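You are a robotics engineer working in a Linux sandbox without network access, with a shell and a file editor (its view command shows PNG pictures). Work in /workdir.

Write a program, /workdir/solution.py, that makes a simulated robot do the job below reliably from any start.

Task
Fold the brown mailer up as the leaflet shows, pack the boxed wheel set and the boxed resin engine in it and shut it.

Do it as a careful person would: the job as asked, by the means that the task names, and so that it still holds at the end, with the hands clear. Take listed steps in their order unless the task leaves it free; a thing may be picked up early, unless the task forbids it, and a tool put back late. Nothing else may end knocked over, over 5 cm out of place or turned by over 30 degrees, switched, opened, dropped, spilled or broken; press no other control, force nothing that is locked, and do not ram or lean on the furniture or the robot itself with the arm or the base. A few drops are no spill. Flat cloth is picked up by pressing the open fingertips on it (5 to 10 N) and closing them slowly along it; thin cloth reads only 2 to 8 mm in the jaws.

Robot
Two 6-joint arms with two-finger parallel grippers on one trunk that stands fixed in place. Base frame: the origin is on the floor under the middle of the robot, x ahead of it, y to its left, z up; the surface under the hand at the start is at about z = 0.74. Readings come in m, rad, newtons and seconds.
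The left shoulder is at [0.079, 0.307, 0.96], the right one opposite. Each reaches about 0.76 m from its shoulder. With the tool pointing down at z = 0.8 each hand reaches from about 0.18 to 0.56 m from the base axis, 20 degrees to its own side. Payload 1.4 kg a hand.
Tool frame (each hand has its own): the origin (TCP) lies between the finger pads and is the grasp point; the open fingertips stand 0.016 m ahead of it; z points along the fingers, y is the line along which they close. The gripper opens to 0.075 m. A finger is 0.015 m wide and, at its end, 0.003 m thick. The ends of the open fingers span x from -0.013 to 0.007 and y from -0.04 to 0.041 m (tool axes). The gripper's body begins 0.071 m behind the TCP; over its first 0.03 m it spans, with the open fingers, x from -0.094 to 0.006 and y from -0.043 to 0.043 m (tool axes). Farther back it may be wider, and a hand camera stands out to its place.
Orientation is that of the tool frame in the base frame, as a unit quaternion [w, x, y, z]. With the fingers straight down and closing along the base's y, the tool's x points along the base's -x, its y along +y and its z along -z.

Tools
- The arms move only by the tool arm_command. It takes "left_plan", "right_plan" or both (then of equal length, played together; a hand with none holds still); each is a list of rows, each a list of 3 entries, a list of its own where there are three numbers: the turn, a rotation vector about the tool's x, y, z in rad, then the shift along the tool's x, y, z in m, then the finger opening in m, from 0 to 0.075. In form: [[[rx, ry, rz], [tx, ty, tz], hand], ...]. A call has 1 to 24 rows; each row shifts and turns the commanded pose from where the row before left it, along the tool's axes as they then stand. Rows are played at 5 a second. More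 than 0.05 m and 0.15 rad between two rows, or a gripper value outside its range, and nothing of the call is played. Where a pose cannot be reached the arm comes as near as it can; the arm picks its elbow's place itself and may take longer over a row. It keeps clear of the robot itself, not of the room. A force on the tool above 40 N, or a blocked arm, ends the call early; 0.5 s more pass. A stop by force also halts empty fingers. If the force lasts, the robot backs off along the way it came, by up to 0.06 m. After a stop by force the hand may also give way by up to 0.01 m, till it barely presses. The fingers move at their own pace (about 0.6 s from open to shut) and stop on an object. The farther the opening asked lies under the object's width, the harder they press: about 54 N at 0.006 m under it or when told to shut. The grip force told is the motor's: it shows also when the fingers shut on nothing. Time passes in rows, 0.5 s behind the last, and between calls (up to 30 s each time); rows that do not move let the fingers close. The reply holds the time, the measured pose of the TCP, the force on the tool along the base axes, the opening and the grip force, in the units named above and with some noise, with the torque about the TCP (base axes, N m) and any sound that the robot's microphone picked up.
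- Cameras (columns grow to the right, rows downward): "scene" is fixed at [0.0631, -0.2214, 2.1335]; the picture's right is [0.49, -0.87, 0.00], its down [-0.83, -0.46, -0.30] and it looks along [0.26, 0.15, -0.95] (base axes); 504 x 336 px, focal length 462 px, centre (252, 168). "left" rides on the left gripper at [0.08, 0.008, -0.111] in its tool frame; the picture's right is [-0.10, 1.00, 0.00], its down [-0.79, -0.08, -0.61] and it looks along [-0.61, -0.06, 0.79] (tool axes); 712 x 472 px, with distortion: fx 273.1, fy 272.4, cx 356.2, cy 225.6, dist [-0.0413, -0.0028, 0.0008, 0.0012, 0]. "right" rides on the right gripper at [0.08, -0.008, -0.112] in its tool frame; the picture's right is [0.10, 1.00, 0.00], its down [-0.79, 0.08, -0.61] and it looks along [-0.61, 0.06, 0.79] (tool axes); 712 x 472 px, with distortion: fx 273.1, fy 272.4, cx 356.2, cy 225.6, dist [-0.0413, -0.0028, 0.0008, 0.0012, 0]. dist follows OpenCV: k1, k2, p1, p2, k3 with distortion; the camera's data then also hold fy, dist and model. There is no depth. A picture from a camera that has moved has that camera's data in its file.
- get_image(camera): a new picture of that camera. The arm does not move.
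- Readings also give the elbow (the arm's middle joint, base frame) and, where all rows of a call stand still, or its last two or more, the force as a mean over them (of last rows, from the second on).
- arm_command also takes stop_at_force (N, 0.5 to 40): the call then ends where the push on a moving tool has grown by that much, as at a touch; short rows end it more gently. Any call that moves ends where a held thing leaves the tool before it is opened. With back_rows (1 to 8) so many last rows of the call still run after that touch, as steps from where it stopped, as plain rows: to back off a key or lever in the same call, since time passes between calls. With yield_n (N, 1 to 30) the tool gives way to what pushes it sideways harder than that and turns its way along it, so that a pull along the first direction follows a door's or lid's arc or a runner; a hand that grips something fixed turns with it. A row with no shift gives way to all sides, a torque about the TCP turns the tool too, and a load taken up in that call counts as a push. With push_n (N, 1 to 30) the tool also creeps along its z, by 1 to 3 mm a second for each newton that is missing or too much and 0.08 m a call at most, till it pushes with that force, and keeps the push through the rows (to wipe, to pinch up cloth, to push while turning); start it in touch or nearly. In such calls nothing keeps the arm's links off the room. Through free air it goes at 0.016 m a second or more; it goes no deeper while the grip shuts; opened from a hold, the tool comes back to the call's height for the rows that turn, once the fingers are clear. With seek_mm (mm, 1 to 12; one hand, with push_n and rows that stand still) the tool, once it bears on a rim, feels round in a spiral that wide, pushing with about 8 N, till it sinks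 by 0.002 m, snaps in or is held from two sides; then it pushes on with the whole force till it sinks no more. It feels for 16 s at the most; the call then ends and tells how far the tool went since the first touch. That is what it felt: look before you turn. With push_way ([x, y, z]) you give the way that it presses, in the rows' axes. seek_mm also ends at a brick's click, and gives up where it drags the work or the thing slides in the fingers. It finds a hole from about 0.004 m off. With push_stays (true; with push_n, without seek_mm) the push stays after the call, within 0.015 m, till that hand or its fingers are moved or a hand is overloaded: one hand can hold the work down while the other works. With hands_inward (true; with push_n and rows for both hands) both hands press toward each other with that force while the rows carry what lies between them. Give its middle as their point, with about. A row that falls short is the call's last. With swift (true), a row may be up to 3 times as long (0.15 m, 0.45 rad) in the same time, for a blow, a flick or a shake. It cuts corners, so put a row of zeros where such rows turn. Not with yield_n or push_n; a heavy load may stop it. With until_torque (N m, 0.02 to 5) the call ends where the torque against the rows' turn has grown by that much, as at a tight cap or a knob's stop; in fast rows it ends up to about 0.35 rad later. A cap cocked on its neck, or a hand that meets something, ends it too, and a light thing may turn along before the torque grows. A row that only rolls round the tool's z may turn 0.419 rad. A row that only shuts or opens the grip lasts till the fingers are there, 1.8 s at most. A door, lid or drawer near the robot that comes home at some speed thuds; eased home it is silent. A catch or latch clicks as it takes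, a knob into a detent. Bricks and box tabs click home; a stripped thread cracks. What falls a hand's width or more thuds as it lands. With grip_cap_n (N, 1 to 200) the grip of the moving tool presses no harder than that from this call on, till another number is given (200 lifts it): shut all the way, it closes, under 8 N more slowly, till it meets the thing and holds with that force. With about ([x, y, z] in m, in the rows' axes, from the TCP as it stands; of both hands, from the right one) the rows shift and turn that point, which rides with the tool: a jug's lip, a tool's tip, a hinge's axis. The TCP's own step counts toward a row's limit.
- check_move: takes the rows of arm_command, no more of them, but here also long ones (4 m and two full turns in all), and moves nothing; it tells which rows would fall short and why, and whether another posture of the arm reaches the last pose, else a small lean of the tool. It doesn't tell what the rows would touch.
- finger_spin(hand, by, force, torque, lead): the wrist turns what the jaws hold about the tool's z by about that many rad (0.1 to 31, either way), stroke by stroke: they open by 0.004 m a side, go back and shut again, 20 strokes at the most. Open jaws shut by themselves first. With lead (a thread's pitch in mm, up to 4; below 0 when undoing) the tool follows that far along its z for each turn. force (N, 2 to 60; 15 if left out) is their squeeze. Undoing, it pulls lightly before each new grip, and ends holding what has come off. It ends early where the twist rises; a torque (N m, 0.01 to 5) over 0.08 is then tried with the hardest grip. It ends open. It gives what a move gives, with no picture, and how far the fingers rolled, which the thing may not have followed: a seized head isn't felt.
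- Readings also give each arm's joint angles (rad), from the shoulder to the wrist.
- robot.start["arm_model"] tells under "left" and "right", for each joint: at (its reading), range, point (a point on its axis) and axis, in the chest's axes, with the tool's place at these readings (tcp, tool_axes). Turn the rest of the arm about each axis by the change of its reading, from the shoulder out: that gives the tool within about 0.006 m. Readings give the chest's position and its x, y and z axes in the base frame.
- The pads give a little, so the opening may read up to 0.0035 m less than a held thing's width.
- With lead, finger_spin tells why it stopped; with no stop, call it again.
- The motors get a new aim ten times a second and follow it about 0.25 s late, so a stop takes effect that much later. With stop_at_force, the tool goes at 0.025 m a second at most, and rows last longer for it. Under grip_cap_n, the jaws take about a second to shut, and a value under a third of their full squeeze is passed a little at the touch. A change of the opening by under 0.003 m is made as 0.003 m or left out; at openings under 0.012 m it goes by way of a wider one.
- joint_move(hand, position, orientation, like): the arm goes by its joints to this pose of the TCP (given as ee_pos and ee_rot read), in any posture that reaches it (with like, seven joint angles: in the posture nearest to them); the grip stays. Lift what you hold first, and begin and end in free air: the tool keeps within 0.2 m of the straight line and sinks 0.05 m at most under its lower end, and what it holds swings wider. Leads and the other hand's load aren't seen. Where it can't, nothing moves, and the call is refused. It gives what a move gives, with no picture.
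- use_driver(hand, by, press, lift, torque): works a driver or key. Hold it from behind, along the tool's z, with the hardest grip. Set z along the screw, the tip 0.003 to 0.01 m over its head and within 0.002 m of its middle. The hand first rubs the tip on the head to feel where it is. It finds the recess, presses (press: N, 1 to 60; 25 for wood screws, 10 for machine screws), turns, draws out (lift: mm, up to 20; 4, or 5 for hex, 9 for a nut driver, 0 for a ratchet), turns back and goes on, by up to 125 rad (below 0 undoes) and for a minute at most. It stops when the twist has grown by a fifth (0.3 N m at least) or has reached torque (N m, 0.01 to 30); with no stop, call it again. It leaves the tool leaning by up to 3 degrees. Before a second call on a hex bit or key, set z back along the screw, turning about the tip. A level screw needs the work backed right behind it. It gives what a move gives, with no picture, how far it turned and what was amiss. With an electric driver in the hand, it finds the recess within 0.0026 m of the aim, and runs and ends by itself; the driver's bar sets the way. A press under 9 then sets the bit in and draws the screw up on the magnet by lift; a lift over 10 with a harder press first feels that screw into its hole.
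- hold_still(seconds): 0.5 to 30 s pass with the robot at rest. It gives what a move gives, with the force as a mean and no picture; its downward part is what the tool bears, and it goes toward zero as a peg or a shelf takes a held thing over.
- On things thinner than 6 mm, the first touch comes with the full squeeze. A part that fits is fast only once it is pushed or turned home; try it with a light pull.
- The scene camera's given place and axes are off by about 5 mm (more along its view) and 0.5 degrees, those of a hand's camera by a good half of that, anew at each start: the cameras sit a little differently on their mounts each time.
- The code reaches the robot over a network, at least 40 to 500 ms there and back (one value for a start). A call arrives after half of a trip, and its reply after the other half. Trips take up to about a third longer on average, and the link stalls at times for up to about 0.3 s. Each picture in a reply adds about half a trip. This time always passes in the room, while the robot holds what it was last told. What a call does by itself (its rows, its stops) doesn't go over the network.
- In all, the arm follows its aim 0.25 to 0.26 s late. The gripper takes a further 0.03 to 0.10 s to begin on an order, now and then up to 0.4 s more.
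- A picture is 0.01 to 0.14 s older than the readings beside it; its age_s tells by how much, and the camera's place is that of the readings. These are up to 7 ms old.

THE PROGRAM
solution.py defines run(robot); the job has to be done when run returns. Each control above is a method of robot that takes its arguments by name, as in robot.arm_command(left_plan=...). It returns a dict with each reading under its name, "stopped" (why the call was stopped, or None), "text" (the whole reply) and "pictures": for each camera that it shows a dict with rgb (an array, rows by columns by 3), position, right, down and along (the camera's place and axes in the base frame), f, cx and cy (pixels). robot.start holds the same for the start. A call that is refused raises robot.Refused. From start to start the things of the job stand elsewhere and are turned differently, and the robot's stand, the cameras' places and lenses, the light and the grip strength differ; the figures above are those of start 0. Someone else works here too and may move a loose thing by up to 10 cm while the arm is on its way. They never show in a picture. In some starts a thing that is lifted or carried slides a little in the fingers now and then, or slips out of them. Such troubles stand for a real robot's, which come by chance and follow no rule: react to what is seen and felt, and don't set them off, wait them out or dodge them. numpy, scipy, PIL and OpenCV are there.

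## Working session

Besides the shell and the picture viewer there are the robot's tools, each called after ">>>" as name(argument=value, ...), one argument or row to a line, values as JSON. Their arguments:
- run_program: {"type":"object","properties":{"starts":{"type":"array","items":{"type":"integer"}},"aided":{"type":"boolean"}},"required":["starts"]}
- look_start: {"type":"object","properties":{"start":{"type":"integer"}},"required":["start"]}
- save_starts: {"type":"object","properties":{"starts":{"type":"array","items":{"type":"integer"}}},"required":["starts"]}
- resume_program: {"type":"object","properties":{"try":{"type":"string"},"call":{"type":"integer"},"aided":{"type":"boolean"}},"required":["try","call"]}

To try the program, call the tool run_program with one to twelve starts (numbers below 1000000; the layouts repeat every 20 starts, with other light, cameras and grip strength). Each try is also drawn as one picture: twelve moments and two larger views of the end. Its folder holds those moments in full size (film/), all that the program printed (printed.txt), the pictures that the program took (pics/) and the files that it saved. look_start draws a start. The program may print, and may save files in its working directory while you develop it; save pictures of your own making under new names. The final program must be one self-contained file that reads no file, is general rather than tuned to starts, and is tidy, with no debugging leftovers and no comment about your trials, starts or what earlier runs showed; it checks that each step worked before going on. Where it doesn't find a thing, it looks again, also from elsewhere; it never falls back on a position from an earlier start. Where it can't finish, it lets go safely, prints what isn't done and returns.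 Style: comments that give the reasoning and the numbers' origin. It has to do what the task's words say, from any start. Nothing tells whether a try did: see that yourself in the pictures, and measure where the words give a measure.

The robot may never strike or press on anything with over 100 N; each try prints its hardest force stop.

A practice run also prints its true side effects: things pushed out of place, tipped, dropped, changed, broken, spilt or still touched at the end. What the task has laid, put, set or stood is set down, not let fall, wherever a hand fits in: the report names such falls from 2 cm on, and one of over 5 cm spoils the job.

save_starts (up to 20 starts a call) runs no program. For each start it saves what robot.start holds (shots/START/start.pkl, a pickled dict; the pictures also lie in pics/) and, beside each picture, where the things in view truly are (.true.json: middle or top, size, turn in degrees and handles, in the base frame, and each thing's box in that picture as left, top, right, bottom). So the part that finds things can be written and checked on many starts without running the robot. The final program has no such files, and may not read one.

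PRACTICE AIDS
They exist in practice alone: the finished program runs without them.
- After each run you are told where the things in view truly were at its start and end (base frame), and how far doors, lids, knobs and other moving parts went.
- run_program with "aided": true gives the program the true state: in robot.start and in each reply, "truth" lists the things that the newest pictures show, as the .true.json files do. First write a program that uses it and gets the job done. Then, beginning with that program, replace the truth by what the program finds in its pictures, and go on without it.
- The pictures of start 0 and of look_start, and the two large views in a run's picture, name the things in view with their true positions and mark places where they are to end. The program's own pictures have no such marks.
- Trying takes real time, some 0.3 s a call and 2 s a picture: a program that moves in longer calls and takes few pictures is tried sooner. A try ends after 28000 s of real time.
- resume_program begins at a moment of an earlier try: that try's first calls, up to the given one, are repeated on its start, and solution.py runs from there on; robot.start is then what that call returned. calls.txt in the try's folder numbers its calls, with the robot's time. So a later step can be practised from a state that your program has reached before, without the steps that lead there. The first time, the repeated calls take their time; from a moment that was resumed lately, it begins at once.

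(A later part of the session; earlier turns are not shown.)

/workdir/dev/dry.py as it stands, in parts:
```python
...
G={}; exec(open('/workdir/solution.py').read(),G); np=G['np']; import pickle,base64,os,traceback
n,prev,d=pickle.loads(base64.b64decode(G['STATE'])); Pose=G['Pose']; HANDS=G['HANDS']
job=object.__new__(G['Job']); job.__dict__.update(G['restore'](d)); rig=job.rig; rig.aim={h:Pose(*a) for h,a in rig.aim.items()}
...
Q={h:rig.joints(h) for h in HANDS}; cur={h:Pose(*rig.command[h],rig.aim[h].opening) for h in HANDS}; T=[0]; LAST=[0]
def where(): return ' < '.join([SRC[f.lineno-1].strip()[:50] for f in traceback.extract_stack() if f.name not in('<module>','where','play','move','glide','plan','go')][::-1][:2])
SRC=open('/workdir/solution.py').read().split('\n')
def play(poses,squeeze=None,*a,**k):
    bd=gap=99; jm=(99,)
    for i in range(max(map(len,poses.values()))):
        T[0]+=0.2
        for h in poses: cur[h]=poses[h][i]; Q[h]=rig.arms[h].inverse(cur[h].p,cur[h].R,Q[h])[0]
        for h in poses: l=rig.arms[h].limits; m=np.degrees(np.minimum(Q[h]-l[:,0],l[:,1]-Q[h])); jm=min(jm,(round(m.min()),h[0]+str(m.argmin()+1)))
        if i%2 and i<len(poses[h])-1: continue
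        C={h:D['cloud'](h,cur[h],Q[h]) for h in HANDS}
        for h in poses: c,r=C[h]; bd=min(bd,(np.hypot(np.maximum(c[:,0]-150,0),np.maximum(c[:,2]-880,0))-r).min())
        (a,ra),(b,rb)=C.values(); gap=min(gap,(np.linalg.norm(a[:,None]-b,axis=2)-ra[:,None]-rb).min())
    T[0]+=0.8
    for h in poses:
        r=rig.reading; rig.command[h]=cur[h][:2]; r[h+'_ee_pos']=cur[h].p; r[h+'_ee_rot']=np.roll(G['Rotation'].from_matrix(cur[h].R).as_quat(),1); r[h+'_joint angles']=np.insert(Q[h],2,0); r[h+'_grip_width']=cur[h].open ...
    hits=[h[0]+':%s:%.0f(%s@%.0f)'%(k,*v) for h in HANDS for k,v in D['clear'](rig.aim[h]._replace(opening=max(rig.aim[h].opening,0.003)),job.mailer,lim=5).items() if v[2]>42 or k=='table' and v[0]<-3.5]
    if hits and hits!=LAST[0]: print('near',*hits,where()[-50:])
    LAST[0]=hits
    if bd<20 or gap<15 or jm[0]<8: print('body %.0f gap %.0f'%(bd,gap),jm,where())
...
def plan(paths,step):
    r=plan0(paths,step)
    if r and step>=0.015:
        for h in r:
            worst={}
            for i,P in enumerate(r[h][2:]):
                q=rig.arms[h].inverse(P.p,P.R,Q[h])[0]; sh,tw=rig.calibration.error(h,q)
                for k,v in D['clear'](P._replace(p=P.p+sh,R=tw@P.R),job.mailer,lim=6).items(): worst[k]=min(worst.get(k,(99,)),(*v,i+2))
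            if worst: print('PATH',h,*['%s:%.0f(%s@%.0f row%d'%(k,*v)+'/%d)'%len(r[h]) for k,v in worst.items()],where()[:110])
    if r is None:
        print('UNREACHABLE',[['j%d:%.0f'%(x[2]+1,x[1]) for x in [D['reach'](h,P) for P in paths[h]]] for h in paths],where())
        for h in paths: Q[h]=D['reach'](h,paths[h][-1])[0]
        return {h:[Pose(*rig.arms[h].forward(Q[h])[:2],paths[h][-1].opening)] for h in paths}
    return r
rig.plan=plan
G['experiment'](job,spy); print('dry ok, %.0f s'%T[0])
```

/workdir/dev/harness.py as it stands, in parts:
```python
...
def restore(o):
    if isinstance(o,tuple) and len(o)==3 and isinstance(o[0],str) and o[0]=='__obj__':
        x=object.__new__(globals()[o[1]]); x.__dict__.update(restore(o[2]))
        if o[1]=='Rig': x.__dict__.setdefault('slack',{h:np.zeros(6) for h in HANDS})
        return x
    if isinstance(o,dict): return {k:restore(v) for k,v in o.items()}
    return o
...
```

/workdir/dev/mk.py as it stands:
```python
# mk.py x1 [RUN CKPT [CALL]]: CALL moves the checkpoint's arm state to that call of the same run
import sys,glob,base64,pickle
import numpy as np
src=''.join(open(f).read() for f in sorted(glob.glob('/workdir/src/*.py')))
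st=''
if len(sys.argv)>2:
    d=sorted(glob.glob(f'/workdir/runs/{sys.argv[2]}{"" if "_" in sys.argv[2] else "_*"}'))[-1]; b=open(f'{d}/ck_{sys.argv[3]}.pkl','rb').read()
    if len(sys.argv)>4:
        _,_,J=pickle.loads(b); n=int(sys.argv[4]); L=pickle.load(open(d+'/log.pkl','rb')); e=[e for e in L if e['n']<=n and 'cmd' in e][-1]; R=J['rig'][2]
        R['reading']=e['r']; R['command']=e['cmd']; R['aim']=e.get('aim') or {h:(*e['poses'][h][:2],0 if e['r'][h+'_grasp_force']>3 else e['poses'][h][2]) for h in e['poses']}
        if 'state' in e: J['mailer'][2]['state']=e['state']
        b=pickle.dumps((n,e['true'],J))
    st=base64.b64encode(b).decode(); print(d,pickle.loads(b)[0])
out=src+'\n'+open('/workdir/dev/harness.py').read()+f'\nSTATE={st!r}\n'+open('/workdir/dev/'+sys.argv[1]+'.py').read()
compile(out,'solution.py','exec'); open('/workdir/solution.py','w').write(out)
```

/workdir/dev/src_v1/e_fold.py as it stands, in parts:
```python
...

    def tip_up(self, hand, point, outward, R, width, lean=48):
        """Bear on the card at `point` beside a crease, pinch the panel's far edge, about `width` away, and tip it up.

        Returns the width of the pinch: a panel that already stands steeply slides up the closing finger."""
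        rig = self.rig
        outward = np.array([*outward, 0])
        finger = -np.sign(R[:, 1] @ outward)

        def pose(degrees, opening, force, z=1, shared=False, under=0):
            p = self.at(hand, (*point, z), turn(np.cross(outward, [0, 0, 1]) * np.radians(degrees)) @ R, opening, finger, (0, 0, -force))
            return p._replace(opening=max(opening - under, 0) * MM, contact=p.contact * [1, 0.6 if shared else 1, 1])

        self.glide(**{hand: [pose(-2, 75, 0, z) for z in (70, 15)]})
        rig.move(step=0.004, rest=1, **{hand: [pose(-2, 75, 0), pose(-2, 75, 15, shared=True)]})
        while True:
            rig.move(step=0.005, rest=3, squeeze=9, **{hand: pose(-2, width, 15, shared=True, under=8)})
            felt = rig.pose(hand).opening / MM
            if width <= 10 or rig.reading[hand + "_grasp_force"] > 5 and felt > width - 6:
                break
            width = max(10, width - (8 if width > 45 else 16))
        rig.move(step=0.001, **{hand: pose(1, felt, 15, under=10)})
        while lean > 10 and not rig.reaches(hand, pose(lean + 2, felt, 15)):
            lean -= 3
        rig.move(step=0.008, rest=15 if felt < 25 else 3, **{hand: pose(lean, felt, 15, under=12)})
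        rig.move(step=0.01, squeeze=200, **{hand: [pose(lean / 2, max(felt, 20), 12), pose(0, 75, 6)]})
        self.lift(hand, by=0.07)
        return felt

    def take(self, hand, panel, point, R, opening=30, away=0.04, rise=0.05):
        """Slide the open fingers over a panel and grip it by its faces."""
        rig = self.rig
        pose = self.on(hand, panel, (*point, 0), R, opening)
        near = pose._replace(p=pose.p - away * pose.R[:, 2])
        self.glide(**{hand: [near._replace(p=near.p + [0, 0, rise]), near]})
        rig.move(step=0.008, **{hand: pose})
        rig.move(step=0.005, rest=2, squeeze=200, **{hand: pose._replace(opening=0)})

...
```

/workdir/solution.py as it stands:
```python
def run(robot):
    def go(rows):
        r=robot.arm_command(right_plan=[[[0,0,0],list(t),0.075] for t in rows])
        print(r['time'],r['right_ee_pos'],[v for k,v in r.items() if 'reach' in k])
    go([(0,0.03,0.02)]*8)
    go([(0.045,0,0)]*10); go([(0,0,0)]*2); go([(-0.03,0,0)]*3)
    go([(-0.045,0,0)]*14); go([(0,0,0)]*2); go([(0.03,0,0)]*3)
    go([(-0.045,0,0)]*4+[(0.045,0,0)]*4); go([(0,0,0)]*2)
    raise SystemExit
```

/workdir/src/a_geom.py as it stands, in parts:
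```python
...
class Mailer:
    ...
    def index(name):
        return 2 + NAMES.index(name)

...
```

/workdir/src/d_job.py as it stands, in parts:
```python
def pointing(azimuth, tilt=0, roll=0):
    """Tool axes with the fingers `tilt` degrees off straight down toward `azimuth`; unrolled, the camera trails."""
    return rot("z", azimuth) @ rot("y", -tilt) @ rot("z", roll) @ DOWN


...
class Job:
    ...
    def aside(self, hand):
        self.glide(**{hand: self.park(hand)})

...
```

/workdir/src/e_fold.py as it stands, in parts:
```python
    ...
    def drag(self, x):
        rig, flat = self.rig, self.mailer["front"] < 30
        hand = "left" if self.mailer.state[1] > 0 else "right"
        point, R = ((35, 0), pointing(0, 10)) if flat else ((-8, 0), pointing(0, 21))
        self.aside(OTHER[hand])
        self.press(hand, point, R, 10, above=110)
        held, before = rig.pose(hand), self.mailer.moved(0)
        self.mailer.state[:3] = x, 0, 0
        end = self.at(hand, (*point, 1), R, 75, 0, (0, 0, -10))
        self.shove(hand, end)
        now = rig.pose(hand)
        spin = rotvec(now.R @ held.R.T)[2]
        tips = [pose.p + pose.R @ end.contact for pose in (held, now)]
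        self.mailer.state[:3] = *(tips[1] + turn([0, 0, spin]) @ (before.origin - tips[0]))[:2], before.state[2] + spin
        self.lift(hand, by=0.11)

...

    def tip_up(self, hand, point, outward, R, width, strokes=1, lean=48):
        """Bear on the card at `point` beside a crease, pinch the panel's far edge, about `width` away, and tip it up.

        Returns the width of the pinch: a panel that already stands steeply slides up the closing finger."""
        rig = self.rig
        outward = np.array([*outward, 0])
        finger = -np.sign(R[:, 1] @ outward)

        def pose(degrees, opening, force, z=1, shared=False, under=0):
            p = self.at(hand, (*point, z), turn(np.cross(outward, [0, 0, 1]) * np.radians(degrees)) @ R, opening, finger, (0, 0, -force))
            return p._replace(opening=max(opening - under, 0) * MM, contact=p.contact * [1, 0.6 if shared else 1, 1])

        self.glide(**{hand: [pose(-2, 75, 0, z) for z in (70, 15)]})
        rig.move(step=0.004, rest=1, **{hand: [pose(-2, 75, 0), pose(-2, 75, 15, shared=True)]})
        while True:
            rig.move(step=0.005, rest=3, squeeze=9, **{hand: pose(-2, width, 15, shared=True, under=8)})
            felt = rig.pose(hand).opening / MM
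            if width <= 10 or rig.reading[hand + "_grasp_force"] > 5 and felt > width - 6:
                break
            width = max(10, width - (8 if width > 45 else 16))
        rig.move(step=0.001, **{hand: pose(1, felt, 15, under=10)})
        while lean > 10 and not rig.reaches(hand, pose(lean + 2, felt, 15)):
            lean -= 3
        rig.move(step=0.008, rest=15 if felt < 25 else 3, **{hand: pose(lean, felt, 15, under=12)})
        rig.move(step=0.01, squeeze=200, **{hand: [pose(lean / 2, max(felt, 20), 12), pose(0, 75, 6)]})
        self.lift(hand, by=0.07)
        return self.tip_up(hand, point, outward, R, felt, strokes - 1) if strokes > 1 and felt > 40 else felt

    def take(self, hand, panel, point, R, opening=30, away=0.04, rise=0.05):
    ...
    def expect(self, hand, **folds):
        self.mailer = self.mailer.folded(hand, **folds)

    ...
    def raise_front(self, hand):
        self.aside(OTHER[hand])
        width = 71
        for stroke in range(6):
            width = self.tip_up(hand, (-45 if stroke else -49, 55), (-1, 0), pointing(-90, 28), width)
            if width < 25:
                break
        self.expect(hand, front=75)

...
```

```bash
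cd /workdir; python3 - <<'EOF'
s=open('src/e_fold.py').read()
s=s.replace("width, strokes=1, lean=48):","width, lean=48):")
s=s.replace('''        return self.tip_up(hand, point, outward, R, felt, strokes - 1) if strokes > 1 and felt > 40 else felt
''','''        return felt

    def ratchet(self, hand, points, outward, R, width):
        """Tip a panel up, a stroke for each of `points`, till it stands between the shut fingers."""
        self.aside(OTHER[hand])
        for point in points:
            width = self.tip_up(hand, point, outward, R, width)
            if width < 25:
                break
''')
s=s.replace('''        self.aside(OTHER[hand])
        self.tip_up(hand, (82, 79), (0, 1), pointing(0, 27), 63, 4)''','''        self.ratchet(hand, [(82, 80)] * 6, (0, 1), pointing(0, 27), 63)''')
s=s.replace('''        self.aside(OTHER[hand])
        self.tip_up(hand, (-3, 158), (0, 1), pointing(0, 20), 68, 2)''','''        self.ratchet(hand, [(-3, 158)] * 2, (0, 1), pointing(0, 20), 68)''')
a=s.index('        self.aside(OTHER[hand])\n        width = 71'); b=s.index('        self.expect(hand, front=75)')
s=s[:a]+'        self.ratchet(hand, [(-49, 55)] + [(-45, 55)] * 5, (-1, 0), pointing(-90, 28), 71)\n'+s[b:]
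open('src/e_fold.py','w').write(s)
s=open('dev/dry.py').read()
s=s.replace("G['experiment'](job,spy)","""def _loc(job,kind):
    x,y,_,yaw,_=prev[kind.name[:5]]
    return kind._replace(origin=job.seen.get(kind.name,np.array([x/1000,y/1000,0.74]))*[1,1,0]+[0,0,.74],yaw=np.radians(yaw))
G['Job'].locate=_loc; G['Job'].track=lambda *a,**k:None; G['Job'].note=lambda j,w:print('--',w,round(T[0])); rig.trim=lambda h:None; rig.carrying=False
G['experiment'](job,spy)""")
s=s.replace("def where(): return ' < '.join([SRC[f.lineno-1].strip()[:50] for f in traceback.extract_stack() if f.name not in('<module>','where','play','move','glide','plan','go')][::-1][:2])","def where(): return '<'.join([f.name for f in traceback.extract_stack() if f.name not in('<module>','where','play','move','plan','go','step','experiment','fold','shut')][::-1][:3])")
s=s.replace("if hits and hits!=LAST[0]:","if hits and hits!=LAST[0] and os.environ.get('NEAR'):")
s=s.replace("job.mailer,lim=6)","job.mailer,lim=3)")
open('dev/dry.py','w').write(s)
s=open('dev/harness.py').read()
s=s.replace("x.__dict__.setdefault('slack',{h:np.zeros(6) for h in HANDS})","x.__dict__.setdefault('slack',{h:np.zeros(6) for h in HANDS}); x.__dict__.setdefault('carrying',False)")
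open('dev/harness.py','w').write(s)
EOF
python3 dev/mk.py x1 011 cal && python3 dev/dry.py | cut -c1-150 | uniq | head -90
```

```text
/workdir/runs/011_start16 30
-- bring the mailer within reach 31
-- raise an ear of the back wall 47
-- raise the back wall 153
body 99 gap 99 (3, 'l4') glide<take<start_back
-- lift the left side off the table 178
-- lift the right side off the table 219
-- raise the front wall 259
body 12 gap 99 (35, 'r3') tip_up<ratchet<raise_front
body 13 gap 99 (35, 'r3') tip_up<ratchet<raise_front
body 18 gap 99 (36, 'r3') tip_up<ratchet<raise_front
body 16 gap 99 (36, 'r3') tip_up<ratchet<raise_front
-- fold the left front ear 365
PATH right table:-4(f-1@0 row2/7) rfe:0(f+1@34 row2/7) ro:-3(f-1@4 row2/7) rt:-3(f-1@4 row2/7) ri:-1(f-1@7 row2/7) lift<fold_front_ear
-- fold the right front ear 399
PATH left table:-4(f+1@0 row2/7) lo:-3(f-1@3 row2/7) lt:-3(f+1@4 row2/7) li:0(f+1@7 row2/7) lift<fold_front_ear
-- stand the back wall up 434
PATH right ri:-1(f-1@0 row9/10) glide<press<raise_back
PATH right table:-4(f-1@0 row2/7) ri:-4(f+1@20 row2/7) lift<finish_back_ear<raise_back
-- fold the right back ear 480
PATH left table:-4(f+1@0 row2/7) lo:-3(f+1@3 row2/7) lt:-3(f+1@3 row2/7) li:-1(f+1@7 row2/7) lift<finish_back_ear<fold_back_ear
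-- bring the mailer within reach 511
-- raise the right side 527
body 73 gap 10 (36, 'r3') bend<raise_side
PATH left table:-6(f-1@0 row2/10) bot:-1(f+1@8 row2/10) lfe:-0(u+1@72 row2/10) lift<raise_side
-- raise the left side 561
PATH right table:-7(f+1@0 row2/10) bot:-1(f-1@8 row2/10) rfe:-1(u-1@72 row2/10) lift<raise_side
-- bend the right side in 596
PATH right rfe:-2(f-1@15 row2/12) ro:-5(f-1@28 row3/12) rt:-7(f-1@35 row3/12) ri:-13(palm@99 row2/12) overbend_side
PATH left table:-6(f-1@0 row2/11) bot:-1(f+1@8 row2/11) lfe:-3(u+1@72 row2/11) lift<overbend_side
-- roll the left side over the ears 623
PATH right table:-7(f+1@0 row2/11) bot:-1(f-1@8 row2/11) rfe:-4(u-1@73 row2/11) lift<roll
PATH right ri:-3(f-1@41 row8/9) glide<take<erect
body 83 gap 11 (47, 'r3') seat<roll
body 54 gap 12 (51, 'r4') seat<roll
PATH left F:-0(f-1@34 row2/10) lfe:-4(f-1@10 row4/10) lo:-6(f-1@24 row3/10) lt:-6(f-1@24 row3/10) li:-4(f-1@18 row4/10) lift<seat<roll
-- roll the right side over the ears 730
PATH left table:-7(f-1@0 row2/11) bot:-1(f+1@8 row2/11) lt:0(u+1@74 row2/11) li:0(u+1@74 row2/11) lift<roll
PATH right ro:-5(f+1@13 row4/10) rt:-4(f+1@12 row4/10) F:-0(f+1@25 row3/10) rfe:-3(f+1@11 row4/10) ri:-4(f+1@6 row5/10) lift<seat<roll
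PATH right rfe:-6(f+1@29 row2/10) ro:-5(f+1@27 row2/10) rt:-5(f+1@27 row2/10) ri:-4(f+1@14 row4/10) lift<press_home
PATH left lfe:-4(f-1@18 row2/10) lo:-4(f+1@13 row4/10) lt:-7(f-1@33 row2/10) li:-7(f-1@33 row2/10) lift<press_home
-- pack 836
PATH left table:-1(f-1@0 row2/3) pack
-- pack 861
PATH right table:-1(f+1@0 row2/3) pack
-- crease the left wing of the lid 885
PATH right F:-3(f-1@30 row2/8) rt:3(f-1@39 row3/8) ri:3(f-1@39 row3/8) free_box<crease_wing
-- crease the right wing of the lid 925
PATH left F:-3(f+1@31 row2/8) lt:3(f+1@39 row3/8) li:3(f+1@39 row3/8) free_box<crease_wing
-- crease the tuck flap 964
PATH left F:-3(f+1@31 row2/8) lt:3(f+1@39 row3/8) li:3(f+1@39 row3/8) free_box<crease_flap
-- fold the tuck flap in 1002
-- fold the right wing in 1021
PATH left F:-3(f+1@31 row2/8) lt:3(f+1@39 row3/8) li:3(f+1@39 row3/8) free_box<pinch_wing
-- fold the left wing in 1048
body 99 gap 99 (6, 'l6') glide<pinch_wing
PATH right F:-3(f-1@30 row2/8) rt:3(f-1@39 row3/8) ri:3(f-1@39 row3/8) free_box<pinch_wing
-- shut the lid 1074
PATH left L:0(f+1@15 row2/10) lift<tuck
dry ok, 1109 s
```

```bash
cd /workdir; python3 dev/mk.py x1; cat > dev/steps.sh <<'EOF'
# steps.sh RUN : compact view
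cd /workdir; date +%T; for d in runs/$1*; do echo "== $d"; grep -v '^[0-9]* \+\(pic\|[LR] \|$\)\|^left\|^right\|^scene\|^{\|^CKPT' $d/log.txt | sed 's/^STEP/\n/' | tr -d '\n' | sed 's/ \([0-9]\+ [a-z]\)/\n\1/g' | cut -c1-${2:-170} | tail -${3:-99}; echo; grep "{'" $d/log.txt | grep '^[0-9]' | sed 's/^\([0-9]*\) .*{/\1 {/' | cut -c1-170 | head -8; done
EOF
cat > dev/part.sh <<'EOF'
# part.sh RUN FROM TO
cd /workdir; awk -v a=$2 -v b=$3 '$1+0>=a && $1+0<=b && !($2=="pic" && NF==3)' runs/$1*/log.txt | cut -c1-${4:-150}
EOF
```

```text
(no output)
```

>>> run_program(
  starts=[36,28,35,23],
  aided=true,
)

```text
start 36: the program ran to its end; ended at 247 s after 126 calls; force stops 0; side effects: none; picture: runs/089_start36/film.png
truly, at the start (base frame, m): brown mailer middle [0.39, -0.045, 0.741], turned -90.0 degrees; boxed wheel set middle [0.571, 0.188, 0.749], turned -130.0 degrees; brown mailer inside top [0.394, -0.045, 0.743], turned -90.0 degrees; boxed resin engine middle [0.573, -0.282, 0.749], turned -49.0 degrees; brown mailer right inner wall middle [0.39, -0.24, 0.741], turned to 0.0 degrees (shut 90.0, open 0.0); brown mailer right wall top middle [0.39, -0.205, 0.741], turned to 0.0 degrees (shut 90.0, open 0.0); brown mailer right front ear middle [0.303, -0.161, 0.741], turned to -0.0 degrees (shut 90.0, open 0.0); brown mailer left inner wall middle [0.389, 0.149, 0.741], turned to 0.0 degrees (shut 90.0, open 0.0); folded blue t-shirt middle [0.56, 0.653, 0.771], turned -89.0 degrees; brown mailer right outer wall middle [0.39, -0.17, 0.741], turned to -0.0 degrees (shut 90.0, open 0.0); folded blue t-shirt middle [0.563, 0.657, 0.75], turned -91.0 degrees; brown mailer left wall top middle [0.389, 0.114, 0.741], turned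 to 0.0 degrees (shut 90.0, open 0.0)
truly, at the end (base frame, m): brown mailer middle [0.367, -0.012, 0.741], turned -89.0 degrees; boxed wheel set middle [0.452, 0.346, 0.749], turned -130.0 degrees; brown mailer inside top [0.371, -0.012, 0.743], turned -89.0 degrees; boxed resin engine middle [0.478, -0.345, 0.749], turned -49.0 degrees; brown mailer left front ear middle [0.278, 0.101, 0.742], turned to 0.0 degrees (shut 90.0, open 0.0); brown mailer right front ear middle [0.283, -0.128, 0.742], turned to 0.0 degrees (shut 90.0, open 0.0); brown mailer right wall top middle [0.37, -0.172, 0.742], turned to 0.2 degrees (shut 90.0, open 0.0); brown mailer left wall top middle [0.364, 0.148, 0.742], turned to -0.0 degrees (shut 90.0, open 0.0); brown mailer left outer wall middle [0.365, 0.113, 0.742], turned to 0.0 degrees (shut 90.0, open 0.0); brown mailer right outer wall middle [0.369, -0.137, 0.742], turned to 0.4 degrees (shut 90.0, open 0.0); brown mailer right inner wall middle [0.371, -0.206, 0.742], turned to 0.1 degrees (shut 90.0, open 0.0); brown mailer left inner wall middle [0.364, 0.182, 0.742], turned to 0.0 degrees (shut 90.0, open 0.0); brown mailer left back ear middle [0.452, 0.087, 0.765], turned to 73.0 degrees (shut 90.0, open 0.0); brown mailer front wall middle [0.279, -0.014, 0.742], turned to 0.0 degrees (shut 90.0, open 0.0); brown mailer right back ear middle [0.456, -0.125, 0.742], turned to 0.2 degrees (shut 90.0, open 0.0); brown mailer back wall middle [0.455, -0.01, 0.741], turned to -0.0 degrees (shut 90.0, open 0.0)
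truly, parts that move: brown mailer right inner wall turns from 90 (shut) to 0 (open) degrees: 0 at the start, 0 to 0.1 on the way, 0.1 at the end; brown mailer right wall top turns from 90 (shut) to 0 (open) degrees: 0 at the start, 0 to 0.2 on the way, 0.2 at the end; brown mailer right front ear turns from 90 (shut) to 0 (open) degrees: -0 at the start, -0 to -0 on the way, 0 at the end; brown mailer left inner wall turns from 90 (shut) to 0 (open) degrees: 0 at the start, 0 to 0 on the way, 0 at the end; brown mailer right outer wall turns from 90 (shut) to 0 (open) degrees: -0 at the start, -0 to 0.4 on the way, 0.4 at the end; brown mailer left wall top turns from 90 (shut) to 0 (open) degrees: 0 at the start, 0 to 0 on the way, -0 at the end; brown mailer left front ear turns from 90 (shut) to 0 (open) degrees: -0 at the start, -0 to -0 on the way, 0 at the end; brown mailer left outer wall turns from 90 (shut) to 0 (open) degrees: -0 at the start, -0 to -0 on the way, 0 at the end
EXC

start 28: the program ran to its end; ended at 175 s after 96 calls; force stops 0; side effects: none; picture: runs/089_start28/film.png
truly, at the start (base frame, m): brown mailer middle [0.254, -0.043, 0.741], turned -76.0 degrees; boxed wheel set middle [0.387, 0.225, 0.749], turned 115.0 degrees; brown mailer inside top [0.258, -0.042, 0.743], turned -76.0 degrees; boxed resin engine middle [0.441, -0.203, 0.749], turned -78.0 degrees; brown mailer left back ear middle [0.309, 0.09, 0.741], turned to 0.0 degrees (shut 90.0, open 0.0); brown mailer right wall top middle [0.294, -0.198, 0.741], turned to 0.0 degrees (shut 90.0, open 0.0); brown mailer right inner wall middle [0.303, -0.231, 0.741], turned to 0.0 degrees (shut 90.0, open 0.0); brown mailer right outer wall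 middle [0.286, -0.164, 0.741], turned to -0.0 degrees (shut 90.0, open 0.0); brown mailer right back ear middle [0.367, -0.133, 0.741], turned to 0.0 degrees (shut 90.0, open 0.0); brown mailer left lid wing middle [0.397, 0.103, 0.741], turned to 0.0 degrees (shut 90.0, open 0.0); brown mailer left outer wall middle [0.223, 0.078, 0.741], turned to -0.0 degrees (shut 90.0, open 0.0); brown mailer back wall middle [0.34, -0.021, 0.741], turned to -0.0 degrees (shut 90.0, open 0.0); brown mailer left wall top middle [0.214, 0.112, 0.741], turned to 0.0 degrees (shut 90.0, open 0.0); brown mailer lid middle [0.423, 0.001, 0.741], turned to -0.0 degrees (shut 90.0, open 0.0); brown mailer left inner wall middle [0.206, 0.145, 0.741], turned to 0.0 degrees (shut 90.0, open 0.0); brown mailer right front ear middle [0.199, -0.176, 0.741], turned to -0.0 degrees (shut 90.0, open 0.0)
truly, at the end (base frame, m): brown mailer middle [0.275, -0.006, 0.741], turned -80.0 degrees; boxed wheel set middle [0.455, 0.345, 0.749], turned 116.0 degrees; brown mailer inside top [0.279, -0.005, 0.743], turned -80.0 degrees; boxed resin engine middle [0.452, -0.345, 0.749], turned -75.0 degrees; brown mailer right front ear middle [0.21, -0.135, 0.742], turned to 0.0 degrees (shut 90.0, open 0.0); brown mailer left wall top middle [0.247, 0.151, 0.742], turned to -0.0 degrees (shut 90.0, open 0.0); brown mailer left outer wall middle [0.253, 0.117, 0.742], turned to 0.0 degrees (shut 90.0, open 0.0); brown mailer left inner wall middle [0.241, 0.185, 0.742], turned to -0.0 degrees (shut 90.0, open 0.0); brown mailer left front ear middle [0.17, 0.092, 0.742], turned to 0.0 degrees (shut 90.0, open 0.0); brown mailer right outer wall middle [0.297, -0.129, 0.742], turned to 0.0 degrees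 (shut 90.0, open 0.0); brown mailer right wall top middle [0.304, -0.164, 0.742], turned to -0.0 degrees (shut 90.0, open 0.0); brown mailer right inner wall middle [0.31, -0.197, 0.742], turned to -0.0 degrees (shut 90.0, open 0.0); brown mailer front wall middle [0.189, -0.022, 0.742], turned to 0.0 degrees (shut 90.0, open 0.0); brown mailer left back ear middle [0.34, 0.122, 0.742], turned to 0.0 degrees (shut 90.0, open 0.0); brown mailer right back ear middle [0.381, -0.104, 0.742], turned to 0.0 degrees (shut 90.0, open 0.0); brown mailer back wall middle [0.362, 0.009, 0.742], turned to 0.0 degrees (shut 90.0, open 0.0)
truly, parts that move: brown mailer left back ear turns from 90 (shut) to 0 (open) degrees: 0 at the start, 0 to 0 on the way, 0 at the end; brown mailer right wall top turns from 90 (shut) to 0 (open) degrees: 0 at the start, 0 to 0 on the way, -0 at the end; brown mailer right inner wall turns from 90 (shut) to 0 (open) degrees: 0 at the start, 0 to 0 on the way, -0 at the end; brown mailer right outer wall turns from 90 (shut) to 0 (open) degrees: -0 at the start, -0 to -0 on the way, 0 at the end; brown mailer right back ear turns from 90 (shut) to 0 (open) degrees: 0 at the start, 0 to 0 on the way, 0 at the end; brown mailer left lid wing turns from 90 (shut) to 0 (open) degrees: 0 at the start, 0 to 0 on the way, 0 at the end; brown mailer left outer wall turns from 90 (shut) to 0 (open) degrees: -0 at the start, -0 to -0 on the way, 0 at the end; brown mailer back wall turns from 90 (shut) to 0 (open) degrees: -0 at the start, -0 to -0 on the way, 0 at the end
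EXC

start 35: the program ran to its end; ended at 138 s after 78 calls; force stops 0; side effects: none; picture: runs/089_start35/film.png
truly, at the start (base frame, m): brown mailer middle [0.307, 0.154, 0.741], turned -110.0 degrees; boxed wheel set middle [0.502, 0.341, 0.749], turned 119.0 degrees; brown mailer inside top [0.311, 0.152, 0.743], turned -110.0 degrees; boxed resin engine middle [0.457, -0.259, 0.749], turned 113.0 degrees; brown mailer left front ear middle [0.264, 0.291, 0.741], turned to -0.0 degrees (shut 90.0, open 0.0); brown mailer left inner wall middle [0.372, 0.336, 0.741], turned to 0.0 degrees (shut 90.0, open 0.0); brown mailer left wall top middle [0.361, 0.304, 0.741], turned to 0.0 degrees (shut 90.0, open 0.0); brown mailer left outer wall middle [0.349, 0.271, 0.741], turned to -0.0 degrees (shut 90.0, open 0.0); brown mailer front wall middle [0.225, 0.183, 0.741], turned to 0.0 degrees (shut 90.0, open 0.0); brown mailer left back ear middle [0.427, 0.233, 0.741], turned to 0.0 degrees (shut 90.0, open 0.0); folded blue t-shirt middle [0.51, 0.753, 0.771], turned -89.0 degrees; folded blue t-shirt middle [0.513, 0.757, 0.75], turned -91.0 degrees
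truly, at the end (base frame, m): brown mailer middle [0.318, 0.005, 0.741], turned -100.0 degrees; boxed wheel set middle [0.502, 0.341, 0.749], turned 119.0 degrees; brown mailer inside top [0.322, 0.005, 0.743], turned -100.0 degrees; boxed resin engine middle [0.456, -0.345, 0.749], turned 112.0 degrees; brown mailer left front ear middle [0.253, 0.134, 0.742], turned to 0.0 degrees (shut 90.0, open 0.0); brown mailer right wall top middle [0.29, -0.152, 0.742], turned to -0.0 degrees (shut 90.0, open 0.0); brown mailer right outer wall middle [0.296, -0.118, 0.742], turned to 0.0 degrees (shut 90.0, open 0.0); brown mailer right inner wall middle [0.284, -0.186, 0.742], turned to 0.0 degrees (shut 90.0, open 0.0); brown mailer right front ear middle [0.213, -0.093, 0.742], turned to 0.0 degrees (shut 90.0, open 0.0); brown mailer left outer wall middle [0.34, 0.128, 0.742], turned to 0.0 degrees (shut 90.0, open 0.0); brown mailer left wall top middle [0.346, 0.163, 0.742], turned to 0.0 degrees (shut 90.0, open 0.0); brown mailer left inner wall middle [0.352, 0.196, 0.742], turned to -0.0 degrees (shut 90.0, open 0.0); brown mailer front wall middle [0.232, 0.021, 0.742], turned to 0.0 degrees (shut 90.0, open 0.0); brown mailer right back ear middle [0.383, -0.123, 0.742], turned to 0.0 degrees (shut 90.0, open 0.0); brown mailer left back ear middle [0.424, 0.103, 0.742], turned to 0.0 degrees (shut 90.0, open 0.0); brown mailer back wall middle [0.405, -0.01, 0.742], turned to 0.0 degrees (shut 90.0, open 0.0)
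truly, parts that move: brown mailer left front ear turns from 90 (shut) to 0 (open) degrees: -0 at the start, -0 to -0 on the way, 0 at the end; brown mailer left inner wall turns from 90 (shut) to 0 (open) degrees: 0 at the start, 0 to 0 on the way, -0 at the end; brown mailer left wall top turns from 90 (shut) to 0 (open) degrees: 0 at the start, 0 to 0 on the way, 0 at the end; brown mailer left outer wall turns from 90 (shut) to 0 (open) degrees: -0 at the start, -0 to 0.1 on the way, 0 at the end; brown mailer front wall turns from 90 (shut) to 0 (open) degrees: 0 at the start, 0 to 0 on the way, 0 at the end; brown mailer left back ear turns from 90 (shut) to 0 (open) degrees: 0 at the start, 0 to 0 on the way, 0 at the end; brown mailer back wall turns from 90 (shut) to 0 (open) degrees: -0 at the start, -0 to -0 on the way, 0 at the end; brown mailer right outer wall turns from 90 (shut) to 0 (open) degrees: -0 at the start, -0 to -0 on the way, 0 at the end
EXC

start 23: the program ran to its end; ended at 156 s after 80 calls; force stops 0; side effects: none; picture: runs/089_start23/film.png
truly, at the start (base frame, m): brown mailer middle [0.384, -0.044, 0.741], turned -118.0 degrees; boxed wheel set middle [0.58, 0.222, 0.749], turned -167.0 degrees; brown mailer inside top [0.387, -0.046, 0.743], turned -118.0 degrees; boxed resin engine middle [0.573, -0.329, 0.749], turned 27.0 degrees; brown mailer right inner wall middle [0.293, -0.216, 0.741], turned to 0.0 degrees (shut 90.0, open 0.0); brown mailer right wall top middle [0.309, -0.186, 0.741], turned to 0.0 degrees (shut 90.0, open 0.0); brown mailer left front ear middle [0.361, 0.098, 0.741], turned to -0.0 degrees (shut 90.0, open 0.0); brown mailer right back ear middle [0.407, -0.186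, 0.741], turned to 0.0 degrees (shut 90.0, open 0.0); brown mailer right lid wing middle [0.489, -0.219, 0.741], turned to 0.0 degrees (shut 90.0, open 0.0); brown mailer left inner wall middle [0.474, 0.128, 0.741], turned to 0.0 degrees (shut 90.0, open 0.0); folded blue t-shirt middle [0.61, 0.653, 0.771], turned -89.0 degrees; brown mailer right outer wall middle [0.325, -0.155, 0.741], turned to -0.0 degrees (shut 90.0, open 0.0)
truly, at the end (base frame, m): brown mailer middle [0.368, 0.007, 0.741], turned -112.0 degrees; boxed wheel set middle [0.461, 0.346, 0.749], turned -166.0 degrees; brown mailer inside top [0.372, 0.005, 0.743], turned -112.0 degrees; boxed resin engine middle [0.573, -0.329, 0.749], turned 27.0 degrees; brown mailer right wall top middle [0.309, -0.142, 0.742], turned to 0.0 degrees (shut 90.0, open 0.0); brown mailer left front ear middle [0.33, 0.146, 0.742], turned to 0.0 degrees (shut 90.0, open 0.0); brown mailer right inner wall middle [0.297, -0.174, 0.742], turned to 0.0 degrees (shut 90.0, open 0.0); brown mailer right outer wall middle [0.322, -0.109, 0.742], turned to 0.0 degrees (shut 90.0, open 0.0); brown mailer right front ear middle [0.245, -0.068, 0.742], turned to 0.0 degrees (shut 90.0, open 0.0); brown mailer front wall middle [0.287, 0.039, 0.742], turned to 0.0 degrees (shut 90.0, open 0.0); brown mailer right back ear middle [0.406, -0.132, 0.742], turned to 0.0 degrees (shut 90.0, open 0.0); brown mailer left outer wall middle [0.414, 0.123, 0.742], turned to 0.0 degrees (shut 90.0, open 0.0); brown mailer left wall top middle [0.427, 0.155, 0.742], turned to -0.0 degrees (shut 90.0, open 0.0); brown mailer left inner wall middle [0.44, 0.187, 0.742], turned to 0.0 degrees (shut 90.0, open 0.0); brown mailer back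 wall middle [0.45, -0.026, 0.742], turned to 0.0 degrees (shut 90.0, open 0.0); brown mailer right lid wing middle [0.492, -0.156, 0.742], turned to 0.0 degrees (shut 90.0, open 0.0)
truly, parts that move: brown mailer right inner wall turns from 90 (shut) to 0 (open) degrees: 0 at the start, 0 to 0 on the way, 0 at the end; brown mailer right wall top turns from 90 (shut) to 0 (open) degrees: 0 at the start, 0 to 0 on the way, 0 at the end; brown mailer left front ear turns from 90 (shut) to 0 (open) degrees: -0 at the start, -0 to -0 on the way, 0 at the end; brown mailer right back ear turns from 90 (shut) to 0 (open) degrees: 0 at the start, 0 to 0 on the way, 0 at the end; brown mailer right lid wing turns from 90 (shut) to 0 (open) degrees: 0 at the start, 0 to 0 on the way, 0 at the end; brown mailer left inner wall turns from 90 (shut) to 0 (open) degrees: 0 at the start, 0 to 0 on the way, 0 at the end; brown mailer right outer wall turns from 90 (shut) to 0 (open) degrees: -0 at the start, -0 to -0 on the way, 0 at the end; brown mailer right front ear turns from 90 (shut) to 0 (open) degrees: -0 at the start, -0 to -0 on the way, 0 at the end
EXC
```

```bash
cd /workdir; sh dev/steps.sh 089
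```

```text
00:08:01
== runs/089_start23
1  M=(384,-44,0,-28,0) wheel=(580,222,0,-167,0) resin=(573,-329,0,27,0)   item wheel (580, 222, 0, -167, 0)  item wheel (461, 346, 0, -166, 0)  item resin (573, -329, 0, 
48 bring the mailer within reach t=87  M (373, -8, 0, -24, 0) 
56 bring the mailer within reach t=104  M (370, 3, 0, -23, 0) 
64 bring the mailer within reach t=122  M (369, 6, 0, -22, 0) 
72 bring the mailer within reach t=138  M (368, 7, 0, -22, 0) [('experiment', 'job.prepare(); job.fold()'), ('prepare', 'self.centre(np.clip(far - 0.277, 0.275, 0.36))'),

== runs/089_start28
1  M=(254,-43,0,14,0) wheel=(387,225,0,115,0) resin=(441,-203,0,-78,0)   item wheel (387, 225, 0, 115, 0)  item wheel (455, 345, 0, 116, 0)  item resin (441, -203, 0, -78
63 bring the mailer within reach t=108  M (271, -12, 0, 11, 0) 
72 bring the mailer within reach t=126  M (276, -6, 0, 10, 0) 
80 bring the mailer within reach t=142  M (275, -6, 0, 10, 0) 
88 bring the mailer within reach t=158  M (275, -6, 0, 10, 0) [('experiment', 'job.prepare(); job.fold()'), ('prepare', 'self.centre(np.clip(far - 0.277, 0.275, 0.36))'),

66 {'right hand out of reach, approached as far as the arm can': "row 6 (row 6: the arm would meet the robot's body; short by 0.008 m and 0.017 rad)"}
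67 {'right hand out of reach, approached as far as the arm can': "row 1 (row 1: the arm would meet the robot's body; short by 0.008 m and 0.017 rad)"}
== runs/089_start35
1  M=(307,154,0,-20,0) wheel=(502,341,0,119,0) resin=(457,-259,0,113,0) skip right (60, 0, 70)  item wheel (502, 341, 0, 119, 0)  item resin (457, -259, 0, 113, 0)  item 
46 bring the mailer within reach t=75  M (321, 31, 1, -14, 0) 
54 bring the mailer within reach t=93  M (323, 10, 0, -12, 0) 
62 bring the mailer within reach t=108  M (320, 7, 0, -11, 0) 
70 bring the mailer within reach t=123  M (318, 5, 0, -10, 0) [('experiment', 'job.prepare(); job.fold()'), ('prepare', 'self.centre(np.clip(far - 0.277, 0.275, 0.36))'),

== runs/089_start36
1  M=(390,-45,0,0,0) wheel=(571,188,0,-130,0) resin=(573,-282,0,-49,0) skip left (60, 0, 70)  item wheel (571, 188, 0, -130, 0)  item wheel (452, 346, 0, -130, 0)  item r
54 bring the mailer within reach t=96  M (371, -15, 0, 1, 0) 
62 bring the mailer within reach t=112  M (363, -6, 0, 1, 0) 
70 raise an ear of the back wall t=129  M (367, -12, 0, 1, 0) lbe=73
108 raise the back wall t=216TROUBLE a pose is out of reach  M (367, -12, 0, 1, 0) lbe=73
114 raise the back wall t=226TROUBLE a pose is out of reach  M (367, -12, 0, 1, 0) lbe=73
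120 raise the back wall t=236TROUBLE a pose is out of reach  M (367, -12, 0, 1, 0) lbe=73[('experiment', 'job.prepare(); job.fold()'), ('fold', 'self.step("raise the back

90 {'stopped': 'stopped in row 14 (left hand): the held thing left the tool; the commanded pose is now the measured one'}
```

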